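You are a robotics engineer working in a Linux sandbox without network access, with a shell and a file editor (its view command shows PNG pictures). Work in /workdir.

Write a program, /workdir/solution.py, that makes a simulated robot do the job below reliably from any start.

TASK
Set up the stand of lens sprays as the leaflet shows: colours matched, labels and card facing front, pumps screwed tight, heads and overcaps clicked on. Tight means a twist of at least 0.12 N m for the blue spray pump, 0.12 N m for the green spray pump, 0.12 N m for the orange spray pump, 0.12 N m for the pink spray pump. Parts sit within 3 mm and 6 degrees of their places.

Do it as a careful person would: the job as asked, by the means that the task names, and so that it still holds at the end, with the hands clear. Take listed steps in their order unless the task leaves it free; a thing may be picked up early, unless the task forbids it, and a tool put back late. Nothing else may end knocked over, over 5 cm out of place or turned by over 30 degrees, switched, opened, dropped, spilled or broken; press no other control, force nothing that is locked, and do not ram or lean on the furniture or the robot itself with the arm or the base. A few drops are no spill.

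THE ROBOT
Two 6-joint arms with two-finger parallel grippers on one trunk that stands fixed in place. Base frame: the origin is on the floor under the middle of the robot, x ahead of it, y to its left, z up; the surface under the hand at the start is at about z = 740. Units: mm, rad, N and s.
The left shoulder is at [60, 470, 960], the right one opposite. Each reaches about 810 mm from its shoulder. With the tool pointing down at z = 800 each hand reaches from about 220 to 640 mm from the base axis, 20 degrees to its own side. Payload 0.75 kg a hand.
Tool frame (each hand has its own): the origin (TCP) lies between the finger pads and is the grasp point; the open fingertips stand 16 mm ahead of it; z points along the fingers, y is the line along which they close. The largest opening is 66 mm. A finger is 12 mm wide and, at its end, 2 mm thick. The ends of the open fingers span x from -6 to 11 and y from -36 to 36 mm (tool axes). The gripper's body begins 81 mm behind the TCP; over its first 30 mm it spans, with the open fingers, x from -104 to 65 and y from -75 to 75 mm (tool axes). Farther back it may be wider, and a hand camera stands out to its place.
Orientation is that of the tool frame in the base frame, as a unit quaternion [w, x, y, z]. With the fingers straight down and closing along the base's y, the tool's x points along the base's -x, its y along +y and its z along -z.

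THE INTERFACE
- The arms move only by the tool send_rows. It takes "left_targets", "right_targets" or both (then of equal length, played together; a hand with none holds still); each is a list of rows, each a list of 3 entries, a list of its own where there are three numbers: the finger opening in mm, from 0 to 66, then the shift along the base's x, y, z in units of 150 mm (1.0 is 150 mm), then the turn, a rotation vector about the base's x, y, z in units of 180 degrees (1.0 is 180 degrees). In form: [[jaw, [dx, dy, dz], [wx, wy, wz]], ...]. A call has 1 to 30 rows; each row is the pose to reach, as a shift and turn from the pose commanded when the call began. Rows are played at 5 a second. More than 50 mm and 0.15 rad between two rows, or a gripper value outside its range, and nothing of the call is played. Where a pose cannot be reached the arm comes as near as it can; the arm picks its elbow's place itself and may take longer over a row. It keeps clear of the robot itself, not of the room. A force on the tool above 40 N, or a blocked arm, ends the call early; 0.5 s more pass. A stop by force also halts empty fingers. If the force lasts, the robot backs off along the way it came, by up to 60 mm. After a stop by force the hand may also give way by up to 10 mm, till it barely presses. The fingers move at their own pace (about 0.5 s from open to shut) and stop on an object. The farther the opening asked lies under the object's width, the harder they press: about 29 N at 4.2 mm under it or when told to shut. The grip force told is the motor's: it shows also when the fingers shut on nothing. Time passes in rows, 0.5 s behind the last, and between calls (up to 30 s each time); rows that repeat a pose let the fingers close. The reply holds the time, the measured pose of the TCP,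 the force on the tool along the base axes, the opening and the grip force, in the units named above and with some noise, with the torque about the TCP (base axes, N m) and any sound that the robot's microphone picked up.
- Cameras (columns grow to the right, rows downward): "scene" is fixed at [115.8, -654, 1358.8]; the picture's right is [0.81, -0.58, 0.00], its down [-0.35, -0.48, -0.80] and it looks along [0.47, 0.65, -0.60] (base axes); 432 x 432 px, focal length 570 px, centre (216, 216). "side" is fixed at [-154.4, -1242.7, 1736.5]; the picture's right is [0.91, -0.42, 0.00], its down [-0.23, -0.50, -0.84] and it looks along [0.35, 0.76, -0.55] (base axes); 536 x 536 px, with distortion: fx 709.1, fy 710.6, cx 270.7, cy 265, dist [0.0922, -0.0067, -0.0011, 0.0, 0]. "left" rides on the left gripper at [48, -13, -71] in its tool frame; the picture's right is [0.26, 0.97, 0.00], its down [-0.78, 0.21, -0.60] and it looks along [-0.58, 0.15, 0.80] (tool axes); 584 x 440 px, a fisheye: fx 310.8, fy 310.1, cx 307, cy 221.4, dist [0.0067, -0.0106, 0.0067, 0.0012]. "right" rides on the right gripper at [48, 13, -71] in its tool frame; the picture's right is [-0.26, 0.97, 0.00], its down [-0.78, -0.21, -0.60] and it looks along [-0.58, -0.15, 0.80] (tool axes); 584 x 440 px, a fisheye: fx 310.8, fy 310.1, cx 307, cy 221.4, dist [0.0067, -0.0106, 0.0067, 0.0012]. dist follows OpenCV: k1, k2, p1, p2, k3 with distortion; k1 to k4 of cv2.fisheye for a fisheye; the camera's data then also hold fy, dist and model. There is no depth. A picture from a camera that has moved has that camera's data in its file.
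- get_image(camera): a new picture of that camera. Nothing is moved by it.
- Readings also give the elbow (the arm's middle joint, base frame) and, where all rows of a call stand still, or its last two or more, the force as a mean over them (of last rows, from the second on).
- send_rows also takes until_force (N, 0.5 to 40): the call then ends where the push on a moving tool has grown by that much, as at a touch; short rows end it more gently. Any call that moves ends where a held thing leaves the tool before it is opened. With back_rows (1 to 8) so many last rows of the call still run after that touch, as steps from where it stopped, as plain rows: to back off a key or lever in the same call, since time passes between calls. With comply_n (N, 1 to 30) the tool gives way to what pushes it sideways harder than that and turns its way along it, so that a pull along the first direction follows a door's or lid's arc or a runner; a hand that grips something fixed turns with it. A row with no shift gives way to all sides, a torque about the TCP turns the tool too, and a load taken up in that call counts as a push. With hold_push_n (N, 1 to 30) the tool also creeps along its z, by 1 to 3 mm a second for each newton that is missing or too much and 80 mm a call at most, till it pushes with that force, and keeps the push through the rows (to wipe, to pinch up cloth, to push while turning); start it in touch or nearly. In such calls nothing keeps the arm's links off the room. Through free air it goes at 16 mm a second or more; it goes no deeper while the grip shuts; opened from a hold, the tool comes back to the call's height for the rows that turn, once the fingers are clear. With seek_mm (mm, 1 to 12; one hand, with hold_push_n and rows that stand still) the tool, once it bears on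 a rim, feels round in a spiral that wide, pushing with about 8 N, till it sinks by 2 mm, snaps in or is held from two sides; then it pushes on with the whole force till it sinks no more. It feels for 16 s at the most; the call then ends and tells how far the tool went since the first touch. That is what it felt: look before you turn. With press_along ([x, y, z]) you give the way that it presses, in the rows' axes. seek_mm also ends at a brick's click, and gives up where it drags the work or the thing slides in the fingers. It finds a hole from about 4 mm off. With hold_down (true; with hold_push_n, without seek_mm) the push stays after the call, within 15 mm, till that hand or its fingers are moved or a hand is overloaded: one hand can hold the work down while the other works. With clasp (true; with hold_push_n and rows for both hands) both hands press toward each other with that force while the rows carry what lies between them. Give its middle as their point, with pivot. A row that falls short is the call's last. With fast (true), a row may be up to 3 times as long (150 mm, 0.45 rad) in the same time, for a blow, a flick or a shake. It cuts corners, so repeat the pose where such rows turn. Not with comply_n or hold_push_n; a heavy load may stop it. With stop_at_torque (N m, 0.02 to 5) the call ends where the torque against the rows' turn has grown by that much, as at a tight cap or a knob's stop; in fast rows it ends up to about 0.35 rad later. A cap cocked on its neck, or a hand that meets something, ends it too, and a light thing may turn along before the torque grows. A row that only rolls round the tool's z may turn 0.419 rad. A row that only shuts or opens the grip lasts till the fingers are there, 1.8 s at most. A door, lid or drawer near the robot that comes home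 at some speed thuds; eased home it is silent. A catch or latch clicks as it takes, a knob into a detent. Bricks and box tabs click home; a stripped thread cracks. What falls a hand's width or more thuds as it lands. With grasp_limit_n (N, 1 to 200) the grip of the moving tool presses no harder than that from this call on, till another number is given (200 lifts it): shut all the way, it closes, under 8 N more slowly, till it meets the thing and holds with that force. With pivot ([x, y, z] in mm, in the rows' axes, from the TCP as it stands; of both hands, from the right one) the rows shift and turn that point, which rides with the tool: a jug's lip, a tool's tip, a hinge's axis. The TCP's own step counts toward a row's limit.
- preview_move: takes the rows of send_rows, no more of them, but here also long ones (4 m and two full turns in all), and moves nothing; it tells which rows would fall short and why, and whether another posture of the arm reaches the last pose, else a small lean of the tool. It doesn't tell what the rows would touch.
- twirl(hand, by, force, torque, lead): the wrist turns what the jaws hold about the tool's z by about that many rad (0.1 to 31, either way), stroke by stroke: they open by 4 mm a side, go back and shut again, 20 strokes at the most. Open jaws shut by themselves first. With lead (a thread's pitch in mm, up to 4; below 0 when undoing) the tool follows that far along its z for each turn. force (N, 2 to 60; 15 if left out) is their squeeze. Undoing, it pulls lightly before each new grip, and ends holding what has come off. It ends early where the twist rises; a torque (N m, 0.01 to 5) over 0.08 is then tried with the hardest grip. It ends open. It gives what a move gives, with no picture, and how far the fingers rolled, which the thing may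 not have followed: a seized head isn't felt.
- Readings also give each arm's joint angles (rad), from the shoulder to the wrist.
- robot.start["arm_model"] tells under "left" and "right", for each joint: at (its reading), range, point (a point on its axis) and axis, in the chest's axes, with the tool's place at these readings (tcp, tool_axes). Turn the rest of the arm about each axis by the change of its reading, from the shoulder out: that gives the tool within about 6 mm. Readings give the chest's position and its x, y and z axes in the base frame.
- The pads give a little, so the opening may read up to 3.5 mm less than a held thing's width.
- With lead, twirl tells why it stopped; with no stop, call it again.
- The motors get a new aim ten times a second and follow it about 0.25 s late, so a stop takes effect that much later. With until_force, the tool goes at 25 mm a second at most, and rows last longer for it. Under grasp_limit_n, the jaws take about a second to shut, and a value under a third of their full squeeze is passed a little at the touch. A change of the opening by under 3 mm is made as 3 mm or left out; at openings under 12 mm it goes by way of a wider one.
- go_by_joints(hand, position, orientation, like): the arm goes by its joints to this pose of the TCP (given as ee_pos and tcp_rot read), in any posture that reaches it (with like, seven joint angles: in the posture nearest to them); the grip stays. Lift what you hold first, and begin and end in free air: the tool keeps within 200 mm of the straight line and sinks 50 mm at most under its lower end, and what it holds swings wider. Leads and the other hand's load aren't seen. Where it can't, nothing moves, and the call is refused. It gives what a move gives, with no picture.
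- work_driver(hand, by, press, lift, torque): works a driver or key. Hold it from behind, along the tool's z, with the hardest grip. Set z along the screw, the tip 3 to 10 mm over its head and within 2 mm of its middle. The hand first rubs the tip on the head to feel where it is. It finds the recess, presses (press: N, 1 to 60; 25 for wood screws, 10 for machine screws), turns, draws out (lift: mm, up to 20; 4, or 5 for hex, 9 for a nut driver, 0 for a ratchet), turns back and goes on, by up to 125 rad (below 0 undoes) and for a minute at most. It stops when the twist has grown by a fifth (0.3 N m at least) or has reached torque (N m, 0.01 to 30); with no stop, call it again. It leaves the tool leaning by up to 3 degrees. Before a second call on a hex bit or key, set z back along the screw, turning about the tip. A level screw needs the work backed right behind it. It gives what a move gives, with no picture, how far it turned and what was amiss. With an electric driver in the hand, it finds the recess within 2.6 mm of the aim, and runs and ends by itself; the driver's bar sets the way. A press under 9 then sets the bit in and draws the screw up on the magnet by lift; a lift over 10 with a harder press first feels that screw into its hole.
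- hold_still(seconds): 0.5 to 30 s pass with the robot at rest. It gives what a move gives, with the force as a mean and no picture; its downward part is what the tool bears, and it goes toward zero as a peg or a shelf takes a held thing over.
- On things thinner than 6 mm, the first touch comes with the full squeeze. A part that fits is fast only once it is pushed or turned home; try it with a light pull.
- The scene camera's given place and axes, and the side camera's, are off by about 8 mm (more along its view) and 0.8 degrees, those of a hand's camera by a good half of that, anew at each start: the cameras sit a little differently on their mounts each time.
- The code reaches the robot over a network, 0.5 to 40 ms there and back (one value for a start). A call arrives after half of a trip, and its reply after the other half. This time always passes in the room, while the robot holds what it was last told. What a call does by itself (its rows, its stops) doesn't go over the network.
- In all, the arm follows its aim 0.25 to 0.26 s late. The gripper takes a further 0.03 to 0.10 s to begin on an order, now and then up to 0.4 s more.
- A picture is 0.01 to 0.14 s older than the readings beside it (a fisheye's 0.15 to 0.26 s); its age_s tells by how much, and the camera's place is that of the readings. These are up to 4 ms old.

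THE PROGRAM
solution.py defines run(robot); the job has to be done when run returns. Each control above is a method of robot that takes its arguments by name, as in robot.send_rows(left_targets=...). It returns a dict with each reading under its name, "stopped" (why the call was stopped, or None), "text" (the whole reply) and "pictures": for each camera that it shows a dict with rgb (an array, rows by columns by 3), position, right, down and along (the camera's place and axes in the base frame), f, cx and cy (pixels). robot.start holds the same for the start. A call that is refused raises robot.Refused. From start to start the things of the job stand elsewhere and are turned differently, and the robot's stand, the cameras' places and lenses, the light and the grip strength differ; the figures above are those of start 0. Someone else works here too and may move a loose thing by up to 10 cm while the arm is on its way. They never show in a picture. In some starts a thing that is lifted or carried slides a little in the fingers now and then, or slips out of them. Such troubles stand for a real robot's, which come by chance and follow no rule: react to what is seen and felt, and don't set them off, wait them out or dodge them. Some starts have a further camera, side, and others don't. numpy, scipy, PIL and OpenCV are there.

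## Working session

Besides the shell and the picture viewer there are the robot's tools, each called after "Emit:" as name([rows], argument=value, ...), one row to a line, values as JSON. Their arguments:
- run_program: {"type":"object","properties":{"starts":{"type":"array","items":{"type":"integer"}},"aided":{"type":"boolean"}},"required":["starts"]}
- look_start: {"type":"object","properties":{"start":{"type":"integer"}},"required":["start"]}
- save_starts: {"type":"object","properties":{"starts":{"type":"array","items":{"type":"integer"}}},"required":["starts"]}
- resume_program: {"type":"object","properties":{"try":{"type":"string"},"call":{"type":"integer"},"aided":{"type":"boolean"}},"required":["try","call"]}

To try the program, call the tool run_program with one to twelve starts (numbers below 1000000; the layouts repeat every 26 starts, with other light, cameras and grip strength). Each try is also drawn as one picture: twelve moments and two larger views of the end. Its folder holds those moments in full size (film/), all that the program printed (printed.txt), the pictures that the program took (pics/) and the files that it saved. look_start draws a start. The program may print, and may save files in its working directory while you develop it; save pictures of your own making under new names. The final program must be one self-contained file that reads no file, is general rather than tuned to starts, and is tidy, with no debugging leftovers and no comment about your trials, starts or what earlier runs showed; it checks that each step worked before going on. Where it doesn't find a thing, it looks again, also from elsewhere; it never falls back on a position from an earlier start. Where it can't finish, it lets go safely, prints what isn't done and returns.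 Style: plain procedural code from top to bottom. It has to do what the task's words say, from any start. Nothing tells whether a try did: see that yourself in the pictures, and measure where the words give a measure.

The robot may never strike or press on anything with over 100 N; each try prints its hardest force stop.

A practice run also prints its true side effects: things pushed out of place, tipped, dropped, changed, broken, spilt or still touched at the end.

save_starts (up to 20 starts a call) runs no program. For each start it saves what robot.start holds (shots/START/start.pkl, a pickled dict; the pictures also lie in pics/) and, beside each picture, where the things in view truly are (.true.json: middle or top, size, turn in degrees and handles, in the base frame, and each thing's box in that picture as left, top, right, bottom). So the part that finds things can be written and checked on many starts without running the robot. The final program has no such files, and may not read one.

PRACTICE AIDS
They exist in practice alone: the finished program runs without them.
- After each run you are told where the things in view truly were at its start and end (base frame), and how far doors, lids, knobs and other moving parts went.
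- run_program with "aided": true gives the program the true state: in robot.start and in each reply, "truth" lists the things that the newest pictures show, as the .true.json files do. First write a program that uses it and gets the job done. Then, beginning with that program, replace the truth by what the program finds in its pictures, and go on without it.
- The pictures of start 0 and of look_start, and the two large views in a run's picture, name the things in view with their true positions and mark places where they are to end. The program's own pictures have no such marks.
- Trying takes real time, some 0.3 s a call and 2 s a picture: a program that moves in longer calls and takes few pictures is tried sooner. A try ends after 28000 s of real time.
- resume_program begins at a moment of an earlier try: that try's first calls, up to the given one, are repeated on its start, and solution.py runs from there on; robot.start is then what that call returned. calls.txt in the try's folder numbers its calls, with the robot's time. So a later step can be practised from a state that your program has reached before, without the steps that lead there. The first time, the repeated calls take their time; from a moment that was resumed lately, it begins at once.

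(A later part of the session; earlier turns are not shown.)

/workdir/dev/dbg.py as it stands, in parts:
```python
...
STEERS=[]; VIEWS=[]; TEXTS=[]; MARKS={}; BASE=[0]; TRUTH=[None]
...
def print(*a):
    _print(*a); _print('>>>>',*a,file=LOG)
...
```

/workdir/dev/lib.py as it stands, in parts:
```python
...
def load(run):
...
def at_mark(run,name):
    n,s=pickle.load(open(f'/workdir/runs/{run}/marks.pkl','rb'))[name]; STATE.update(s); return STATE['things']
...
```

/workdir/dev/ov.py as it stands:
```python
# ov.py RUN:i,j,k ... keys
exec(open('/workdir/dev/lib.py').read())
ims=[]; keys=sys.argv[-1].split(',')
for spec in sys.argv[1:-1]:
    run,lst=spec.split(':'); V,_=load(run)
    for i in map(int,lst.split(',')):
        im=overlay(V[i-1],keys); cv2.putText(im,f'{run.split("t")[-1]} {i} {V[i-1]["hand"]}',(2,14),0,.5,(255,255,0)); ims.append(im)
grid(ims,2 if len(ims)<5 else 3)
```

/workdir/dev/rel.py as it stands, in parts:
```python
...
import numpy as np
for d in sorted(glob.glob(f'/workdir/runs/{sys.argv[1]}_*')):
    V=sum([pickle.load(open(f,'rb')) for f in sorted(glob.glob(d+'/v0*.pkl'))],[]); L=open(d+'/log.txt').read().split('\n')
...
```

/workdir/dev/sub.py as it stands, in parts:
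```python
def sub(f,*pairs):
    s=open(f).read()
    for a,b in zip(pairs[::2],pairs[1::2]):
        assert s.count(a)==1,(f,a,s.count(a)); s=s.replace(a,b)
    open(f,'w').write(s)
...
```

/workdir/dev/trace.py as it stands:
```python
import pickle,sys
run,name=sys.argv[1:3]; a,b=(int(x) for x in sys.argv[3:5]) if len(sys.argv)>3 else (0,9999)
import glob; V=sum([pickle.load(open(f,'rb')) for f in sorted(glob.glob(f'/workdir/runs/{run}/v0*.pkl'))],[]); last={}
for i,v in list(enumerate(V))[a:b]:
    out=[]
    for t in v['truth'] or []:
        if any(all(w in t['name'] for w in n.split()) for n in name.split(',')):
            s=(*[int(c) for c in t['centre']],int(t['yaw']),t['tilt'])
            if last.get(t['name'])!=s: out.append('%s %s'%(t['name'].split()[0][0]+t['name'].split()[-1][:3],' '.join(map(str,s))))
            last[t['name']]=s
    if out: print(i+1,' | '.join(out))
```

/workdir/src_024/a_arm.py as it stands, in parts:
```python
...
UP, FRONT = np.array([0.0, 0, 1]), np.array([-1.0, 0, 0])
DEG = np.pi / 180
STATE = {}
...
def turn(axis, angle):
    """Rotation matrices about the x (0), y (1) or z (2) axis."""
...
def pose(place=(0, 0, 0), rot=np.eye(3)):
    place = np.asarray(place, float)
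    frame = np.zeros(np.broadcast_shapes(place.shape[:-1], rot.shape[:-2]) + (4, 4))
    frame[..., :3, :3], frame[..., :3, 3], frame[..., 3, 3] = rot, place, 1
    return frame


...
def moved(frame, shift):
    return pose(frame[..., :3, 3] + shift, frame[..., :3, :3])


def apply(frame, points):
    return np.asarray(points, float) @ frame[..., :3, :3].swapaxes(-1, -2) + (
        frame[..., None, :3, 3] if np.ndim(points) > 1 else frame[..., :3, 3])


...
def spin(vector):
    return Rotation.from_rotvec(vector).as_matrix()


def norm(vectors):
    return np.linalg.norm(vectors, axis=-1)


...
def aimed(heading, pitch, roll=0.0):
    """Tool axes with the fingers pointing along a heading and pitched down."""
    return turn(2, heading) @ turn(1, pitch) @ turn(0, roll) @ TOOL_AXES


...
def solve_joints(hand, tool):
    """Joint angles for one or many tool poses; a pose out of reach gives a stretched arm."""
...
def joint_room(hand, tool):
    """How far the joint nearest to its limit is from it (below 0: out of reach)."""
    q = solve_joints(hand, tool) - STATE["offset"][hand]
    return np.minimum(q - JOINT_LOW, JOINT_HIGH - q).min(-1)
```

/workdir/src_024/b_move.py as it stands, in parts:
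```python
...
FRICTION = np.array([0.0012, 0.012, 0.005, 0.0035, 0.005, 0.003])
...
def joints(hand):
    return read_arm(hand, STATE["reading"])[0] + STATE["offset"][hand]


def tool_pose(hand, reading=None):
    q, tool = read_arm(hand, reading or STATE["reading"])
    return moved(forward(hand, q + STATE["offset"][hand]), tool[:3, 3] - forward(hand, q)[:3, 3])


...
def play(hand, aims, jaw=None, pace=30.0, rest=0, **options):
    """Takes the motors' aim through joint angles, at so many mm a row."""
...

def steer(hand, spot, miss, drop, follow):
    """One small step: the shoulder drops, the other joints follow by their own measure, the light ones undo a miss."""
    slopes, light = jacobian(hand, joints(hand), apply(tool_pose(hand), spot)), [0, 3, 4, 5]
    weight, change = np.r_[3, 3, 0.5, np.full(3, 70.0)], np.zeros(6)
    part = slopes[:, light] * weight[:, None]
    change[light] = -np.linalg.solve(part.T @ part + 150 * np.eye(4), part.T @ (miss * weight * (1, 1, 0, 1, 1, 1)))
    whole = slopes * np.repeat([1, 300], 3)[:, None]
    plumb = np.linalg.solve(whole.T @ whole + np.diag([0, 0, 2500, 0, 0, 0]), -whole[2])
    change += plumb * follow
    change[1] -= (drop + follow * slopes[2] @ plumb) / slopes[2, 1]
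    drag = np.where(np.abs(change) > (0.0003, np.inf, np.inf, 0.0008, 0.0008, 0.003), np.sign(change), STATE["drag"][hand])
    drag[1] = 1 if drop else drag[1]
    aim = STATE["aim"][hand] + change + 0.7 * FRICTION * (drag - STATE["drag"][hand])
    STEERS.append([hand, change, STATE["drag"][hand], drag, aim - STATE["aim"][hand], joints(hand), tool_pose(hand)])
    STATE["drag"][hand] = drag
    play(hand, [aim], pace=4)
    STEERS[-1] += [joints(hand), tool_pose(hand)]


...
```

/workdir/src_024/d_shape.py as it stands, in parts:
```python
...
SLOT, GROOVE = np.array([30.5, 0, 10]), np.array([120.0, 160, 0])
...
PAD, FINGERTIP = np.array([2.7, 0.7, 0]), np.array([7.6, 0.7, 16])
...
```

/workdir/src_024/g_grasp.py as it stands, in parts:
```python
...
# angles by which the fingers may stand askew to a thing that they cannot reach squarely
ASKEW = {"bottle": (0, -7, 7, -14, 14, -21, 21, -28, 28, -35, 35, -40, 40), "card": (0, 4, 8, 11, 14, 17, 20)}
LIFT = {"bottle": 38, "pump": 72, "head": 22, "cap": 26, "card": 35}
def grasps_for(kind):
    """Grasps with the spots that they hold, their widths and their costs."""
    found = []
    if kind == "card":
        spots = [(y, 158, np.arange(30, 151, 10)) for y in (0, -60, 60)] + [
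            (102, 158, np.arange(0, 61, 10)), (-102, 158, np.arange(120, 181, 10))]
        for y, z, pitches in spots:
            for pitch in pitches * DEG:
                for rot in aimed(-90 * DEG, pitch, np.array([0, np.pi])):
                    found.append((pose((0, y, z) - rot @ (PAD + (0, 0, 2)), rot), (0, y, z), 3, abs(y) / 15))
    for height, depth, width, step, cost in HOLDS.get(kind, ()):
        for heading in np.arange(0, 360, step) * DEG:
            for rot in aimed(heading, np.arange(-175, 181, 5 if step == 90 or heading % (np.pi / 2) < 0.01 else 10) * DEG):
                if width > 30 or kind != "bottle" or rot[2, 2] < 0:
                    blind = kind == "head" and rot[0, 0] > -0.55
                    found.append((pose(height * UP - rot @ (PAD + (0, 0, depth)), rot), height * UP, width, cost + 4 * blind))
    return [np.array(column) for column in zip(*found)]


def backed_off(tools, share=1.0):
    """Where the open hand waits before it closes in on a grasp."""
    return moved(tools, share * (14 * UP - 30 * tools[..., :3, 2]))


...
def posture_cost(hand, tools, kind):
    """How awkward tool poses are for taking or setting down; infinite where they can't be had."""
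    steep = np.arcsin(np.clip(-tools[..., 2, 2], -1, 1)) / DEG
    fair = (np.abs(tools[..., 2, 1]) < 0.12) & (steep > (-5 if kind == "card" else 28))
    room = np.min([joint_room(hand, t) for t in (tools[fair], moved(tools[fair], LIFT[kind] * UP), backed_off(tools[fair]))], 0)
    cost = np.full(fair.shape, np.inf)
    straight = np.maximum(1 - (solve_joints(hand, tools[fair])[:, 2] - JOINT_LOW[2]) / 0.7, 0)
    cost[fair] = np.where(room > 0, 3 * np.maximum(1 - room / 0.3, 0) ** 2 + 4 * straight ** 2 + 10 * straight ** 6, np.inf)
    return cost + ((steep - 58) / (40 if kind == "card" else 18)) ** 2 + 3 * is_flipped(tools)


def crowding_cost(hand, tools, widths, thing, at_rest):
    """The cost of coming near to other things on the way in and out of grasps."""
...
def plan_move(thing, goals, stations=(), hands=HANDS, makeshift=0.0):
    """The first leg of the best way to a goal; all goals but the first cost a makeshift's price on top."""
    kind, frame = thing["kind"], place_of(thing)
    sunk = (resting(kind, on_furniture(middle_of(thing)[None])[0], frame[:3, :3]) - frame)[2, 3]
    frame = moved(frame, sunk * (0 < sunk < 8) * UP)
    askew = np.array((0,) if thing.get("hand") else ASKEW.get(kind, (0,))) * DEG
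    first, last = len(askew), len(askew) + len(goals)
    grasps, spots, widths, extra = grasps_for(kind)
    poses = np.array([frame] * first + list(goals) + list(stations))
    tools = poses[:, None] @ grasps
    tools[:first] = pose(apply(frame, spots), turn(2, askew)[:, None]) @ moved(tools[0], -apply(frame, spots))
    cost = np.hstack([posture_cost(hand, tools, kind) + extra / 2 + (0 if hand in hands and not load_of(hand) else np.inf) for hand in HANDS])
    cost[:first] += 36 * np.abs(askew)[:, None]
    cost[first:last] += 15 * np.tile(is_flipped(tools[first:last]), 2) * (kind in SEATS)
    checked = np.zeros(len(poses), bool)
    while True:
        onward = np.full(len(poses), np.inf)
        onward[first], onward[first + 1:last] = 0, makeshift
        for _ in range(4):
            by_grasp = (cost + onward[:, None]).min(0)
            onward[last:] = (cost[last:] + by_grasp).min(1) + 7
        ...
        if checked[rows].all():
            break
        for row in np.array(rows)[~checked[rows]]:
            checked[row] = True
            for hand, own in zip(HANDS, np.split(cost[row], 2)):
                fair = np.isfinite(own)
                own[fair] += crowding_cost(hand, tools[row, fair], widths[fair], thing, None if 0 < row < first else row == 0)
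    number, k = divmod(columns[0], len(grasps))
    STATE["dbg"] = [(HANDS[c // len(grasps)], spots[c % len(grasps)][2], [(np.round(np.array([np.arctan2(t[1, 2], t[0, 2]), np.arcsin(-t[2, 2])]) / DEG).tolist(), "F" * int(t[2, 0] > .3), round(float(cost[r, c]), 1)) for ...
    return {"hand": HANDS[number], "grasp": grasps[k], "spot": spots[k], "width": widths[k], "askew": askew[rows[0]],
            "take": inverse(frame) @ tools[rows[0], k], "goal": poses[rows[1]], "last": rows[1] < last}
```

```bash
cd /workdir && cat dev/calls.py; python3 dev/calls.py 024_start32 2410 2432 left -j | cut -c1-220; python3 dev/calls.py 024_start41 2779 2794 left -j | cut -c1-220;  python3 dev/calls.py 024_start45 2292 2305 left -j | cut -c1-220
```

```text
# calls.py RUN fromview toview hand
import pickle,sys,glob,ast
run=sys.argv[1]; a,b=map(int,sys.argv[2:4]); hand=sys.argv[4]
V=sum([pickle.load(open(f,'rb')) for f in sorted(glob.glob(f'/workdir/runs/{run}/v0*.pkl'))],[])
T=pickle.load(open(f'/workdir/runs/{run}/texts.pkl','rb'))
for n in range(V[a-1]['call']-1,V[b-1]['call'] if b<=len(V) else len(T)):
    name,t=T[n]; r=dict(l.split(': ',1) for l in t.split('\n') if ': ' in l)
    extra=[l for l in t.split('\n') if not l.startswith(('stops so far','clock','left_','right_','chest','left joints','right joints'))]
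    print(n+1,name[:4],r.get('clock'),r.get(hand+'_ee_pos'),r.get(hand+'_wrist_force'),r.get(hand+'_grip_width'),r.get(hand+'_joint angles') if '-j' in sys.argv else '',' '.join(extra)[:80] if name!='get_image' else '')Traceback (most recent call last):
  File "/workdir/dev/calls.py", line 6, in <module>
    for n in range(V[a-1]['call']-1,V[b-1]['call'] if b<=len(V) else len(T)):
                   ~^^^^^
IndexError: list index out of range
Traceback (most recent call last):
  File "/workdir/dev/calls.py", line 6, in <module>
    for n in range(V[a-1]['call']-1,V[b-1]['call'] if b<=len(V) else len(T)):
                   ~^^^^^
IndexError: list index out of range
Traceback (most recent call last):
  File "/workdir/dev/calls.py", line 6, in <module>
    for n in range(V[a-1]['call']-1,V[b-1]['call'] if b<=len(V) else len(T)):
                   ~^^^^^
IndexError: list index out of range
```

```bash
cd /workdir && cat > /tmp/a.py <<'E'
import pickle,glob,ast,numpy as np
R=[]
for d in sorted(glob.glob('/workdir/runs/02[34]_*')):
    try: T=pickle.load(open(d+'/texts.pkl','rb'))
    except: continue
    for name,t in T:
        if name!='send_rows': continue
        r={}
        for l in t.split('\n'):
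            k,_,v=l.partition(': ')
            if k.endswith(('joint angles','wrist_force')): r[k]=ast.literal_eval(v)
        for h in('left','right'):
            if h+'_wrist_force' in r: R.append((r[h+'_joint angles'][3],np.linalg.norm(r[h+'_wrist_force'])))
R=np.array(R)
for a in np.arange(.3,1.3,.05):
    m=R[(R[:,0]>=a)&(R[:,0]<a+.05),1]
    if len(m): print(round(a,2),len(m),np.percentile(m,[50,90,100]).round())
E
python3 /tmp/a.py
```

```text
0.3 53 [ 8. 12. 17.]
0.35 49 [11. 18. 21.]
0.4 59 [11. 17. 20.]
0.45 71 [13. 18. 25.]
0.5 184 [16. 19. 34.]
0.55 271 [13. 18. 24.]
0.6 282 [12. 18. 23.]
0.65 479 [ 9. 17. 37.]
0.7 967 [10. 17. 38.]
0.75 1394 [11. 17. 27.]
0.8 1331 [11. 16. 35.]
0.85 3014 [11. 15. 35.]
0.9 3246 [10. 15. 22.]
0.95 2958 [11. 14. 36.]
1.0 3843 [ 9. 14. 24.]
1.05 3301 [ 9. 14. 33.]
1.1 3905 [ 9. 13. 32.]
1.15 3444 [ 8. 13. 35.]
1.2 3738 [ 9. 12. 35.]
1.25 3240 [ 9. 13. 36.]
```

```bash
cd /workdir && python3 dev/calls.py 024_start32 439 441 left -j | cut -c1-190 | head -26; python3 dev/calls.py 024_start41 553 554 left -j | cut -c1-190 | head -22;  python3 dev/calls.py 024_start45 407 408 left -j | cut -c1-190 | head -13
```

```text
2405 get_ None None None None None 
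2406 send 3035.3 [681.4, 190.6, 924.3] [-13.6, 3.2, 1.2] 34.9 [0.206, 0.974, 0.0, 0.77, 1.035, 1.018, -1.501] 
2407 send 3036.6 [684.6, 183.3, 912.0] [-8.6, 2.4, 2.3] 34.9 [0.22, 1.004, 0.0, 0.752, 1.031, 0.99, -1.503] 
2408 send 3037.5 [682.4, 182.7, 908.3] [-6.0, 0.4, 1.2] 34.9 [0.22, 1.009, 0.0, 0.752, 1.033, 1.0, -1.501] 
2409 send 3038.2 [683.2, 183.1, 907.0] [5.1, -1.4, 1.4] 34.9 [0.22, 1.012, 0.0, 0.749, 1.033, 0.998, -1.506] 
2410 send 3038.9 [683.2, 183.3, 906.7] [5.2, -1.1, 2.7] 34.9 [0.22, 1.012, 0.0, 0.75, 1.037, 0.997, -1.51] 
2411 send 3039.7 [683.3, 183.6, 905.8] [4.8, -0.8, 2.7] 34.9 [0.22, 1.012, 0.0, 0.756, 1.038, 0.993, -1.513] 
2412 send 3042.8 [683.9, 185.3, 904.8] [1.0, 1.0, 0.7] 18.2 [0.216, 1.012, 0.0, 0.756, 1.038, 0.995, -1.525] 
2413 send 3044.5 [681.7, 186.2, 904.5] [3.4, -0.6, -5.4] 16.6 [0.215, 1.014, 0.0, 0.747, 1.025, 1.012, -1.52] 
2414 send 3045.4 [682.0, 186.1, 904.5] [-2.0, 0.2, -5.4] 17.0 [0.215, 1.016, 0.0, 0.742, 1.018, 1.012, -1.511] 
2415 send 3046.4 [682.1, 185.7, 905.0] [5.2, 0.7, -5.6] 16.6 [0.216, 1.016, 0.0, 0.742, 1.019, 1.012, -1.515] 
2416 send 3047.3 [683.3, 183.6, 908.0] [17.3, -2.7, -6.2] 17.3 [0.22, 1.011, 0.0, 0.745, 1.028, 1.0, -1.522] 
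2417 send 3048.2 [683.1, 182.6, 910.5] [17.9, -2.8, -8.4] 17.3 [0.22, 1.009, 0.0, 0.745, 1.03, 1.0, -1.51] 
2418 send 3049.1 [682.7, 182.4, 918.2] [3.1, -0.7, -6.7] 17.3 [0.222, 0.998, 0.0, 0.738, 1.023, 1.007, -1.482] 
2419 send 3050.6 [682.4, 182.2, 924.1] [3.3, -1.7, -7.2] 16.6 [0.222, 0.991, 0.0, 0.73, 1.011, 1.018, -1.463] 
2420 send 3052.1 [682.5, 181.2, 928.3] [1.8, -2.1, -8.6] 15.7 [0.223, 0.993, 0.0, 0.71, 0.998, 1.028, -1.456] 
2421 send 3053.1 [681.7, 180.7, 929.1] [16.4, -4.9, -9.0] 15.4 [0.223, 0.993, 0.0, 0.709, 0.998, 1.033, -1.45] 
2422 send 3054.5 [682.7, 180.1, 931.6] [29.1, -9.4, -10.1] 15.4 [0.225, 0.993, 0.0, 0.698, 0.988, 1.035, -1.436] 
2423 send 3055.7 [681.6, 180.4, 931.8] [21.9, -9.4, -11.5] 15.0 [0.225, 0.995, 0.0, 0.693, 0.984, 1.044, -1.431] 
2424 send 3057.3 [682.5, 180.3, 932.4] [16.8, -8.4, -13.3] 15.0 [0.225, 0.997, 0.0, 0.691, 0.986, 1.042, -1.435] 
2425 send 3058.4 [681.8, 180.6, 932.9] [-3.9, 2.7, 1.2] 14.7 [0.223, 0.993, 0.0, 0.696, 0.993, 1.042, -1.447] stopped in row 3 (left hand): the force on the tool passed its limit at 40 N (th
2426 go_b 3059.1 [680.5, 180.4, 932.7] [9.1, -2.0, 0.2] 14.1 [0.222, 0.993, 0.0, 0.7, 0.997, 1.049, -1.464] 
2427 send 3063.0 [680.3, 180.3, 932.4] [11.5, -1.3, -0.4] 14.1 [0.222, 0.991, 0.0, 0.702, 0.998, 1.049, -1.466] 
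2428 get_ None None None None None 
2429 send 3067.4 [680.0, 180.5, 931.8] [14.4, -1.6, 1.8] 13.8 [0.222, 0.991, 0.0, 0.703, 1.0, 1.051, -1.468] 
2430 send 3069.8 [593.6, 114.6, 1018.4] [-7.1, 2.9, -0.7] 0.0 [0.358, 0.721, 0.0, 0.913, 0.956, 1.112, -1.351] stopped in row 5 (left hand): the held thing left the tool; the commanded pose 
2773 get_ None None None None None 
2774 send 3802.5 [676.5, 180.4, 919.7] [-15.1, 2.3, 1.6] 35.1 [0.192, 1.028, 0.0, 0.784, 1.271, 1.068, -1.67] 
2775 send 3803.8 [678.2, 172.5, 909.2] [-9.0, 1.3, 2.5] 35.1 [0.204, 1.061, 0.0, 0.75, 1.269, 1.056, -1.663] 
2776 send 3804.6 [677.7, 171.4, 906.1] [-12.9, 3.0, 1.5] 35.1 [0.206, 1.066, 0.0, 0.75, 1.271, 1.054, -1.672] 
2777 send 3805.3 [677.5, 171.3, 905.7] [-7.4, 1.9, 3.6] 35.1 [0.206, 1.068, 0.0, 0.75, 1.272, 1.054, -1.677] 
2778 send 3806.3 [677.2, 171.1, 905.6] [-4.0, 0.7, 3.5] 35.1 [0.206, 1.066, 0.0, 0.754, 1.278, 1.054, -1.681] 
2779 send 3807.0 [676.9, 171.2, 902.1] [-11.7, 2.0, 1.5] 35.1 [0.206, 1.072, 0.0, 0.752, 1.271, 1.056, -1.672] 
2780 send 3810.6 [676.3, 170.6, 901.9] [-5.9, 1.3, 1.1] 6.5 [0.208, 1.072, 0.0, 0.754, 1.271, 1.056, -1.682] 
2781 send 3812.1 [675.3, 170.4, 901.8] [3.0, -0.6, -4.4] 6.2 [0.208, 1.072, 0.0, 0.75, 1.265, 1.061, -1.684] 
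2782 send 3813.1 [675.2, 170.6, 901.8] [14.2, -2.6, -7.1] 6.2 [0.208, 1.072, 0.0, 0.744, 1.251, 1.065, -1.67] 
2783 send 3814.0 [675.3, 170.4, 902.1] [14.6, -2.4, -8.0] 6.2 [0.208, 1.072, 0.0, 0.744, 1.25, 1.063, -1.67] 
2784 send 3815.1 [675.9, 167.5, 914.1] [5.3, -1.1, -6.2] 6.5 [0.211, 1.058, 0.0, 0.742, 1.267, 1.061, -1.667] 
2785 send 3816.0 [675.0, 167.2, 918.7] [21.4, -4.8, -6.5] 6.2 [0.213, 1.047, 0.0, 0.745, 1.257, 1.065, -1.646] 
2786 send 3817.0 [673.9, 166.8, 919.9] [5.4, -3.2, -7.7] 6.2 [0.215, 1.044, 0.0, 0.742, 1.244, 1.068, -1.628] 
2787 send 3818.4 [673.8, 165.8, 923.3] [6.4, -3.3, -8.3] 6.0 [0.216, 1.045, 0.0, 0.724, 1.229, 1.077, -1.607] 
2788 send 3819.6 [674.4, 165.5, 927.8] [15.1, -6.6, -8.5] 5.7 [0.216, 1.038, 0.0, 0.724, 1.232, 1.075, -1.602] 
2789 send 3820.7 [674.6, 165.9, 927.7] [29.5, -10.3, -10.9] 6.0 [0.216, 1.038, 0.0, 0.726, 1.232, 1.073, -1.599] 
2790 send 3821.9 [674.1, 166.2, 927.3] [34.0, -11.5, -12.4] 5.7 [0.215, 1.038, 0.0, 0.728, 1.232, 1.077, -1.599] 
2791 send 3822.8 [674.1, 167.6, 926.4] [20.6, -10.3, -15.1] 5.7 [0.213, 1.04, 0.0, 0.726, 1.227, 1.08, -1.595] 
2792 send 3823.7 [675.5, 170.4, 925.7] [-4.5, 2.2, 0.6] 5.7 [0.208, 1.038, 0.0, 0.728, 1.227, 1.077, -1.599] stopped in row 2 (left hand): the force on the tool passed its limit at 40 N (th
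2793 go_b 3824.4 [675.3, 171.0, 925.0] [13.2, -1.4, 0.2] 5.7 [0.208, 1.037, 0.0, 0.737, 1.236, 1.077, -1.618] 
2794 send 3828.2 [675.2, 171.1, 924.7] [12.5, -1.4, -0.3] 5.7 [0.208, 1.037, 0.0, 0.737, 1.236, 1.077, -1.62] 
2290 get_ None None None None None 
2291 send 2892.9 [682.0, 238.2, 932.3] [-3.4, -0.4, 2.4] 35.1 [0.084, 1.021, 0.0, 0.778, 1.297, 1.196, -1.789] 
2292 send 2894.2 [680.4, 231.1, 912.2] [-12.7, 1.4, 2.3] 35.1 [0.096, 1.059, 0.0, 0.77, 1.304, 1.189, -1.791] 
2293 send 2894.9 [682.1, 229.2, 912.0] [-15.2, 1.1, 2.3] 35.1 [0.098, 1.068, 0.0, 0.752, 1.3, 1.187, -1.789] 
2294 send 2898.4 [683.2, 228.6, 910.2] [-2.6, 0.6, 0.5] 5.8 [0.099, 1.068, 0.0, 0.759, 1.306, 1.173, -1.803] 
2295 send 2899.8 [683.3, 227.6, 911.6] [18.5, 0.0, -2.7] 5.8 [0.103, 1.068, 0.0, 0.752, 1.295, 1.173, -1.792] 
2296 send 2900.7 [683.1, 227.5, 911.7] [14.9, -1.1, -5.3] 5.8 [0.103, 1.066, 0.0, 0.75, 1.293, 1.175, -1.785] 
2297 send 2901.7 [681.8, 227.4, 914.8] [21.3, -1.6, -6.1] 5.8 [0.103, 1.054, 0.0, 0.766, 1.293, 1.173, -1.794] 
2298 send 2902.6 [682.0, 226.9, 919.6] [6.2, -1.0, -5.0] 5.8 [0.103, 1.047, 0.0, 0.768, 1.297, 1.173, -1.791] 
2299 send 2903.5 [682.0, 227.0, 923.3] [8.8, -1.2, -6.3] 5.8 [0.103, 1.04, 0.0, 0.768, 1.299, 1.175, -1.78] 
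2300 send 2904.4 [682.5, 226.9, 927.3] [1.5, -1.3, -7.0] 5.8 [0.103, 1.04, 0.0, 0.756, 1.297, 1.18, -1.761] 
2301 send 2905.9 [686.0, 232.2, 939.6] [6.2, -0.9, -4.9] 2.9 [0.094, 1.035, 0.0, 0.726, 1.286, 1.192, -1.728] 
2302 send 2906.8 [685.0, 231.2, 947.2] [19.7, -1.7, -4.7] 2.9 [0.096, 1.019, 0.0, 0.735, 1.283, 1.19, -1.73] 
```

```bash
cd /workdir && python3 dev/trace.py 024_start32 "card" 435 446; python3 dev/trace.py 024_start41 "card" 549 556;  python3 dev/trace.py 024_start45 "card" 404 412; python3 dev/ov.py 024_start32:439,440 024_start41:554,555 card
```

```text
436 hcar 689 130 835 -90 4
440 hcar 685 127 855 -89 5
441 hcar 696 131 835 -90 4
550 hcar 689 80 835 -90 4
554 hcar 688 82 854 -89 3
555 hcar 479 43 959 -58 18
405 hcar 689 130 835 -90 4
408 hcar 710 136 865 -78 5
409 hcar 607 -32 889 -87 4
410 hcar 607 -31 889 -87 4
411 hcar 609 -30 878 -90 3
412 hcar 605 -31 880 -90 3
```

View /tmp/m.png

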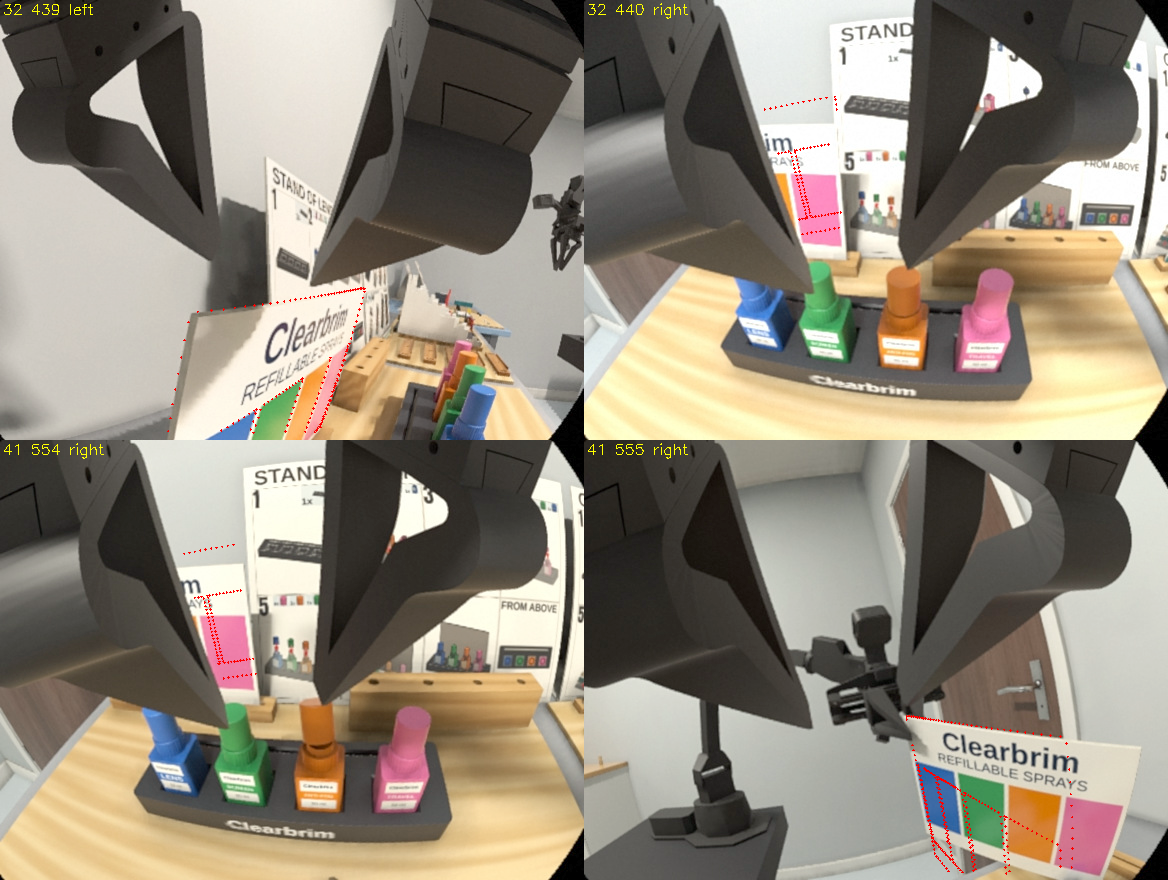

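```bash
cd /workdir/src && cat ../dev/sub.py && cat > /tmp/e.py <<'E'
exec(open('/workdir/dev/sub.py').read())
sub('b_move.py','''def steer(hand, spot, miss, drop, follow):''','''def nudge(hand, change):
    """Changes the motors' aim a little, and by the friction where a light joint turns back."""
    drag = np.where(np.abs(change) > (0.0003, np.inf, np.inf, 0.0008, 0.0008, 0.003), np.sign(change), STATE["drag"][hand])
    drag[1] = 1 if change[1] > 0.0005 else drag[1]
    aim = STATE["aim"][hand] + change + 0.7 * FRICTION * (drag - STATE["drag"][hand])
    STATE["drag"][hand] = drag
    play(hand, [aim], pace=4)


def steer(hand, spot, miss, drop, follow):''')
sub('b_move.py','''    drag = np.where(np.abs(change) > (0.0003, np.inf, np.inf, 0.0008, 0.0008, 0.003), np.sign(change), STATE["drag"][hand])
    drag[1] = 1 if drop else drag[1]
    aim = STATE["aim"][hand] + change + 0.7 * FRICTION * (drag - STATE["drag"][hand])
    STEERS.append([hand, change, STATE["drag"][hand], drag, aim - STATE["aim"][hand], joints(hand), tool_pose(hand)])
    STATE["drag"][hand] = drag
    play(hand, [aim], pace=4)
    STEERS[-1] += [joints(hand), tool_pose(hand)]
''','''    nudge(hand, change, drop)
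''')
sub('b_move.py','def nudge(hand, change):','def nudge(hand, change, sinking):','''    """Changes the motors' aim a little, and by the friction where a light joint turns back."""''','''    """Changes the motors' aim a little, and by the friction where a light joint turns back or the shoulder begins to sink."""''','drag[1] = 1 if change[1] > 0.0005 else drag[1]','drag[1] = 1 if sinking else drag[1]')
E
python3 /tmp/e.py; cat ../dev/plantest.py | head -40; cat ../dev/fake.py | head -60
```

```text
def sub(f,*pairs):
    s=open(f).read()
    for a,b in zip(pairs[::2],pairs[1::2]):
        assert s.count(a)==1,(f,a,s.count(a)); s=s.replace(a,b)
    open(f,'w').write(s)
def cut(f,a,b,new=''):
    s=open(f).read(); i=s.index(a); j=s.index(b,i) if b else len(s); open(f,'w').write(s[:i]+new+s[j:])
exec(open('/workdir/dev/lib.py').read()); exec(open('/workdir/dev/fake.py').read())
import json
def world(n):
    S=pickle.load(open(f'shots/{n}/start.pkl','rb')); take_over(Fake(S)); tr={}
    for f in glob.glob(f'shots/{n}/pics/*.true.json'):
        for t in json.load(open(f))['things']: tr[t['name']]=t
    STATE['things']=from_truth(tr.values()); return STATE['things']
def seat(col): return STATE['things']['stand',None]['pose']@pose((-14,90-60*COLOURS.index(col),10))
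if __name__=='__main__':
  for n in map(int,sys.argv[1:]):
    th=world(n); print('==',n,th['card',None]['pose'][:2,3])
    todo=[c for c in COLOURS if ('bottle',c) in th]; todo.sort(key=lambda c:th['bottle',c]['pose'][0,3]>th['card',None]['pose'][0,3])
    for c in todo:
        t=th['bottle',c]; t0=time.time(); p=plan_move(t,[seat(c)],way_stations(t)); hid=t['pose'][0,3]>th['card',None]['pose'][0,3]
        if p is None and hid:
            card=th.pop(('card',None)); p=plan_move(t,[seat(c)],way_stations(t)); th['card',None]=card; print(' NEEDS CARD AWAY',end='')
        if hid or p is None or len(STATE['dbg'][0])>2 or max(x[2] for l in STATE['dbg'][0] for x in l[2])>6: print(' ',c,t['pose'][:2,3].round(),p and str(STATE['dbg']).replace('np.float64','').replace('np.int64',''),round(time.time()-t0,1))
        t['pose']=seat(c)
    p=plan_move(th['card',None],[th['stand',None]['pose']@pose((30,0,10))]); print('  card',p and (p['grasp'][:3,3].round(),str(STATE['dbg']).replace('np.float64','').replace('np.int64','')))
# a kinematic stand-in for the robot, to catch programming errors offline
class Fake:
    class Refused(Exception): pass
    def __init__(s,start):
        s.start=start; s.q={h:read_arm(h,start)[0] for h in HANDS}; s.jaw={h:66. for h in HANDS}; s.n=0; s.clock=0
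    def reply(s):
        r={'text':'','stopped':None,'clock':s.clock}; s.n+=1
        for h in HANDS:
            q=s.q[h]
            r[h+'_joint angles']=np.insert(q,2,0); r[h+'_ee_pos']=forward(h,q)[:3,3]; r[h+'_grip_width']=s.jaw[h]; r[h+'_wrist_force']=r[h+'_ft_torque']=[0,0,0]
        return r
    def go_by_joints(s,hand,position,orientation,like): return s.reply()
    def send_rows(s,**k):
        for h in HANDS:
            if h+'_targets' in k:
                j,d,w=k[h+'_targets'][-1]; T=forward(h,STATE['aim'][h]); T=pose(T[:3,3]+np.array(d)*150,spin(np.array(w)*np.pi)@T[:3,:3]); a=solve_joints(h,T); s.q[h]=a+sag(h,a)-FRICTION*STATE['drag'][h]; s.jaw[h]=j; s.clock+=len(k[h+'_targets'])/5+.5
        return s.reply()
    def get_image(s,camera): return {"pictures":s.start["pictures"]}
```

```bash
cd /workdir/src && cat > /tmp/e.py <<'E'
exec(open('/workdir/dev/sub.py').read())
sub('g_grasp.py','''"card": (0, 4, 8, 11, 14, 17, 20)}''','''"card": (0, -4, 4, -6, 6, -8, 8, -10, 10, -12, 12, -15, 15)}''',
'''    """Grasps with the spots that they hold, their widths and their costs."""''',
'''    """Grasps with the spots that they hold, their widths, their costs, and the costs of standing far askew.

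    A card that is held askew jams in its groove unless the fingers point at its far lower corner.
    """''',
'''(102, 158, np.arange(0, 61, 10)), (-102, 158, np.arange(120, 181, 10))]''','''(102, 158, np.arange(10, 61, 5)), (-102, 158, np.arange(120, 171, 5))]''',
'''                for rot in aimed(-90 * DEG, pitch, np.array([0, np.pi])):
                    found.append((pose((0, y, z) - rot @ (PAD + (0, 0, 2)), rot), (0, y, z), 3, abs(y) / 15))''',
'''                jam = 80 + 500 * np.abs(pitch - np.arctan2(z, y + np.array([110, -110]))).min()
                for rot in aimed(-90 * DEG, pitch, np.array([0, np.pi])):
                    found.append((pose((0, y, z) - rot @ (PAD + (0, 0, 2)), rot), (0, y, z), 3, abs(y) / 15, jam))''',
'''width, cost + 4 * blind))''','''width, cost + 4 * blind, 0))''',
'''    fair = (np.abs(tools[..., 2, 1]) < 0.12) & (steep > (-5 if kind == "card" else 28))''',
'''    fair = (np.abs(tools[..., 2, 1]) < 0.12) & (steep > 28) | (kind == "card")''',
'''    grasps, spots, widths, extra = grasps_for(kind)''','''    grasps, spots, widths, extra, jam = grasps_for(kind)''',
'''    tools[:first] = pose(apply(frame, spots), turn(2, askew)[:, None]) @ moved(tools[0], -apply(frame, spots))''',
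'''    axes = tools[0, :, :3, 0] if kind == "card" else UP[None]
    tools[:first] = pose(apply(frame, spots), np.array([spin(angle * axes) for angle in askew])) @ moved(tools[0], -apply(frame, spots))''',
'''    cost[:first] += 36 * np.abs(askew)[:, None]''','''    cost[:first] += 36 * np.abs(askew)[:, None] + np.outer(np.maximum(np.abs(askew) - 4 * DEG, 0), np.tile(jam, 2))''',
'''spots[c % len(grasps)][2], ''','''spots[c % len(grasps)][2 - (kind == "card")], ''')
E
python3 /tmp/e.py; grep -n "grasps_for" *.py; cd ..; cat > dev/cardplan.py <<'E'
exec(open('/workdir/dev/lib.py').read())
for d in sorted(glob.glob(f'/workdir/runs/{sys.argv[1]}_*')):
    run=d.split('/')[-1]
    try: T=at_mark(run,'card')
    except KeyError: continue
    card=T['card',None]; goal=T['stand',None]['pose']@pose(SLOT)
    p=plan_move(card,[goal])
    t=card['pose']@p['take']
    print(run[-2:],int(run[-2:])%26,card['pose'][:2,3].round(),str(STATE['dbg']).replace('np.float64','').replace('np.int64',''),'q',solve_joints(p['hand'],t)[1:3],solve_joints(p['hand'],moved(t,40*UP))[1:3],solve_joints(p['hand'],goal@p['grasp'])[1:3])
E
python3 dev/cardplan.py 024
```

```text
g_grasp.py:15:def grasps_for(kind):
g_grasp.py:120:    grasps, spots, widths, extra, jam = grasps_for(kind)
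26 0 [641. 178.] ([('left', (0), [([-83.0, 34.0], '', 3.5), ([-91.0, 30.0], '', 1.3)])], -4) q [0.91 0.88] [0.88 0.81] [0.94 0.85]Traceback (most recent call last):
  File "/workdir/dev/cardplan.py", line 8, in <module>
    t=card['pose']@p['take']
                   ~^^^^^^^^
TypeError: 'NoneType' object is not subscriptable
```

```bash
cd /workdir && cat > /tmp/a.py <<'E'
exec(open('/workdir/dev/lib.py').read())
for run in('024_start32','024_start41','024_start45'):
  T=at_mark(run,'card'); card=T['card',None]; frame=card['pose']; goal=T['stand',None]['pose']@pose(SLOT)
  grasps,spots,widths,extra,jam=grasps_for('card')
  print(run,STATE['offset']['left'])
  for k in range(len(grasps)):
    t=frame@grasps[k]
    if spots[k][1]==102 and t[2,0]<0 and 24<np.arcsin(-t[2,2])/DEG<41:
        for a in (-8,-10,-12,-15,-18):
            c=apply(frame,spots[k]); u=pose(c,spin(a*DEG*t[:3,0]))@moved(t,-c)
            print(round(np.arcsin(-t[2,2])/DEG),a,solve_joints('left',u)[1:3],[round(float(joint_room('left',x)),2) for x in(u,moved(u,35*UP),backed_off(u))],posture_cost('left',u[None],'card'),crowding_cost('left',u[None],np.array([3]),card,None),posture_cost('left',(goal@grasps[k])[None],'card'))
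E
python3 /tmp/a.py
```

```text
024_start32 [ 0.   -0.01 -0.01  0.03 -0.03 -0.01]
25 -8 [1.23 0.34] [-0.09, -0.09, -0.09] [inf] [0.] [inf]
25 -10 [1.22 0.38] [-0.05, -0.09, 0.09] [inf] [0.] [inf]
25 -12 [1.13 0.55] [0.06, 0.04, 0.16] [9.52] [0.] [inf]
25 -15 [1.06 0.7 ] [0.13, 0.17, 0.23] [3.84] [0.] [inf]
25 -18 [1.   0.82] [0.19, 0.23, 0.29] [2.12] [0.] [inf]
30 -8 [1.21 0.34] [-0.09, -0.09, -0.09] [inf] [0.] [inf]
30 -10 [1.21 0.34] [-0.09, -0.09, 0.04] [inf] [0.] [inf]
30 -12 [1.12 0.52] [0.07, -0.02, 0.17] [inf] [0.] [inf]
30 -15 [1.04 0.68] [0.15, 0.18, 0.25] [3.79] [0.] [inf]
30 -18 [0.98 0.8 ] [0.21, 0.24, 0.31] [1.92] [0.] [inf]
35 -8 [1.19 0.34] [-0.09, -0.09, -0.09] [inf] [0.] [inf]
35 -10 [1.19 0.34] [-0.09, -0.09, -0.03] [inf] [0.] [inf]
35 -12 [1.12 0.47] [0.04, -0.09, 0.15] [inf] [0.] [inf]
35 -15 [1.03 0.65] [0.16, 0.14, 0.26] [4.25] [0.] [inf]
35 -18 [0.97 0.78] [0.22, 0.25, 0.32] [1.88] [0.] [inf]
40 -8 [1.16 0.34] [-0.09, -0.09, -0.09] [inf] [0.] [inf]
40 -10 [1.16 0.34] [-0.09, -0.09, -0.09] [inf] [0.] [inf]
40 -12 [1.13 0.4 ] [-0.03, -0.09, 0.08] [inf] [0.] [inf]
40 -15 [1.03 0.61] [0.16, 0.08, 0.26] [5.92] [0.] [inf]
40 -18 [0.96 0.75] [0.23, 0.24, 0.33] [2.01] [0.] [inf]
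024_start41 [-0.01 -0.    0.    0.05 -0.03 -0.06]
25 -8 [1.25 0.34] [-0.1, -0.1, -0.1] [inf] [0.] [inf]
25 -10 [1.25 0.34] [-0.1, -0.1, 0.04] [inf] [0.] [inf]
25 -12 [1.19 0.45] [0.0, -0.08, 0.13] [inf] [0.] [inf]
25 -15 [1.1  0.64] [0.1, 0.13, 0.21] [5.61] [0.] [inf]
25 -18 [1.04 0.76] [0.16, 0.2, 0.27] [2.89] [0.] [inf]
30 -8 [1.22 0.34] [-0.1, -0.1, -0.1] [inf] [0.] [inf]
30 -10 [1.22 0.34] [-0.1, -0.1, -0.04] [inf] [0.] [inf]
30 -12 [1.2  0.39] [-0.05, -0.1, 0.14] [inf] [0.] [inf]
30 -15 [1.09 0.6 ] [0.1, 0.1, 0.22] [6.29] [0.] [inf]
30 -18 [1.03 0.74] [0.17, 0.2, 0.28] [2.85] [0.] [inf]
35 -8 [1.2  0.34] [-0.1, -0.1, -0.1] [inf] [0.] [inf]
35 -10 [1.2  0.34] [-0.1, -0.1, -0.1] [inf] [0.] [inf]
35 -12 [1.2  0.34] [-0.1, -0.1, 0.07] [inf] [0.] [inf]
35 -15 [1.09 0.56] [0.1, 0.02, 0.23] [9.15] [0.] [inf]
35 -18 [1.02 0.7 ] [0.17, 0.2, 0.29] [3.12] [0.] [inf]
40 -8 [1.18 0.34] [-0.1, -0.1, -0.1] [inf] [0.] [inf]
40 -10 [1.18 0.34] [-0.1, -0.1, -0.1] [inf] [0.] [inf]
40 -12 [1.18 0.34] [-0.1, -0.1, -0.04] [inf] [0.] [inf]
40 -15 [1.11 0.49] [0.05, -0.1, 0.19] [inf] [0.] [inf]
40 -18 [1.03 0.65] [0.17, 0.13, 0.29] [4.29] [0.] [inf]
024_start45 [-0.01 -0.    0.01  0.01 -0.03  0.01]
25 -8 [1.23 0.38] [-0.07, -0.11, 0.05] [inf] [0.] [4.57]
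25 -10 [1.14 0.55] [0.05, 0.04, 0.14] [9.43] [0.] [4.57]
25 -12 [1.09 0.66] [0.11, 0.14, 0.2] [4.89] [0.] [4.57]
25 -15 [1.03 0.79] [0.17, 0.21, 0.26] [2.5] [0.] [4.57]
25 -18 [0.98 0.89] [0.22, 0.26, 0.31] [1.52] [0.] [4.57]
30 -8 [1.22 0.34] [-0.11, -0.11, 0.01] [inf] [0.] [7.22]
30 -10 [1.13 0.52] [0.07, -0.02, 0.16] [inf] [0.] [7.22]
30 -12 [1.07 0.64] [0.12, 0.13, 0.21] [5.01] [0.] [7.22]
30 -15 [1.01 0.77] [0.19, 0.22, 0.28] [2.32] [0.] [7.22]
30 -18 [0.96 0.87] [0.24, 0.28, 0.33] [1.31] [0.] [7.22]
35 -8 [1.2  0.34] [-0.11, -0.11, -0.08] [inf] [0.] [inf]
35 -10 [1.13 0.48] [0.03, -0.11, 0.12] [inf] [0.] [inf]
35 -12 [1.07 0.61] [0.13, 0.07, 0.22] [6.39] [0.] [inf]
35 -15 [1.   0.74] [0.2, 0.23, 0.29] [2.34] [0.] [inf]
35 -18 [0.95 0.85] [0.25, 0.29, 0.35] [1.21] [0.] [inf]
40 -8 [1.18 0.34] [-0.11, -0.11, -0.11] [inf] [0.] [inf]
40 -10 [1.14 0.4 ] [-0.04, -0.11, 0.05] [inf] [0.] [inf]
40 -12 [1.07 0.56] [0.11, -0.01, 0.19] [inf] [0.] [inf]
40 -15 [0.99 0.71] [0.2, 0.19, 0.3] [2.7] [0.] [inf]
40 -18 [0.94 0.83] [0.26, 0.29, 0.36] [1.22] [0.] [inf]
```

```bash
cd /workdir && cat > /tmp/a.py <<'E'
import json,glob
for n in (6,14,15,19,0):
    tr={}
    for f in glob.glob(f'/workdir/shots/{n}/pics/*.true.json'):
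        for t in json.load(open(f))['things']: tr[t['name']]=t
    print(n,[(k,t['centre'],t.get('size'),t['tilt']) for k,t in tr.items() if k.split()[-1] not in('bottle','pump','head','overcap')])
E
python3 /tmp/a.py; python3 dev/ov.py 024_start45:405,408 024_start32:441,443 card,fixtures
```

```text
6 [('header card', [690.0, 130.0, 835.0], [220.0, 3.0, 170.0], 2)]
14 [('header card', [690.0, 130.0, 835.0], [220.0, 3.0, 170.0], 2)]
15 [('header card', [690.0, 80.0, 835.0], [220.0, 3.0, 170.0], 2)]
19 [('header card', [690.0, 130.0, 835.0], [220.0, 3.0, 170.0], 2)]
0 [('header card', [640.0, 180.0, 835.0], [220.0, 3.0, 170.0], 2)]
```

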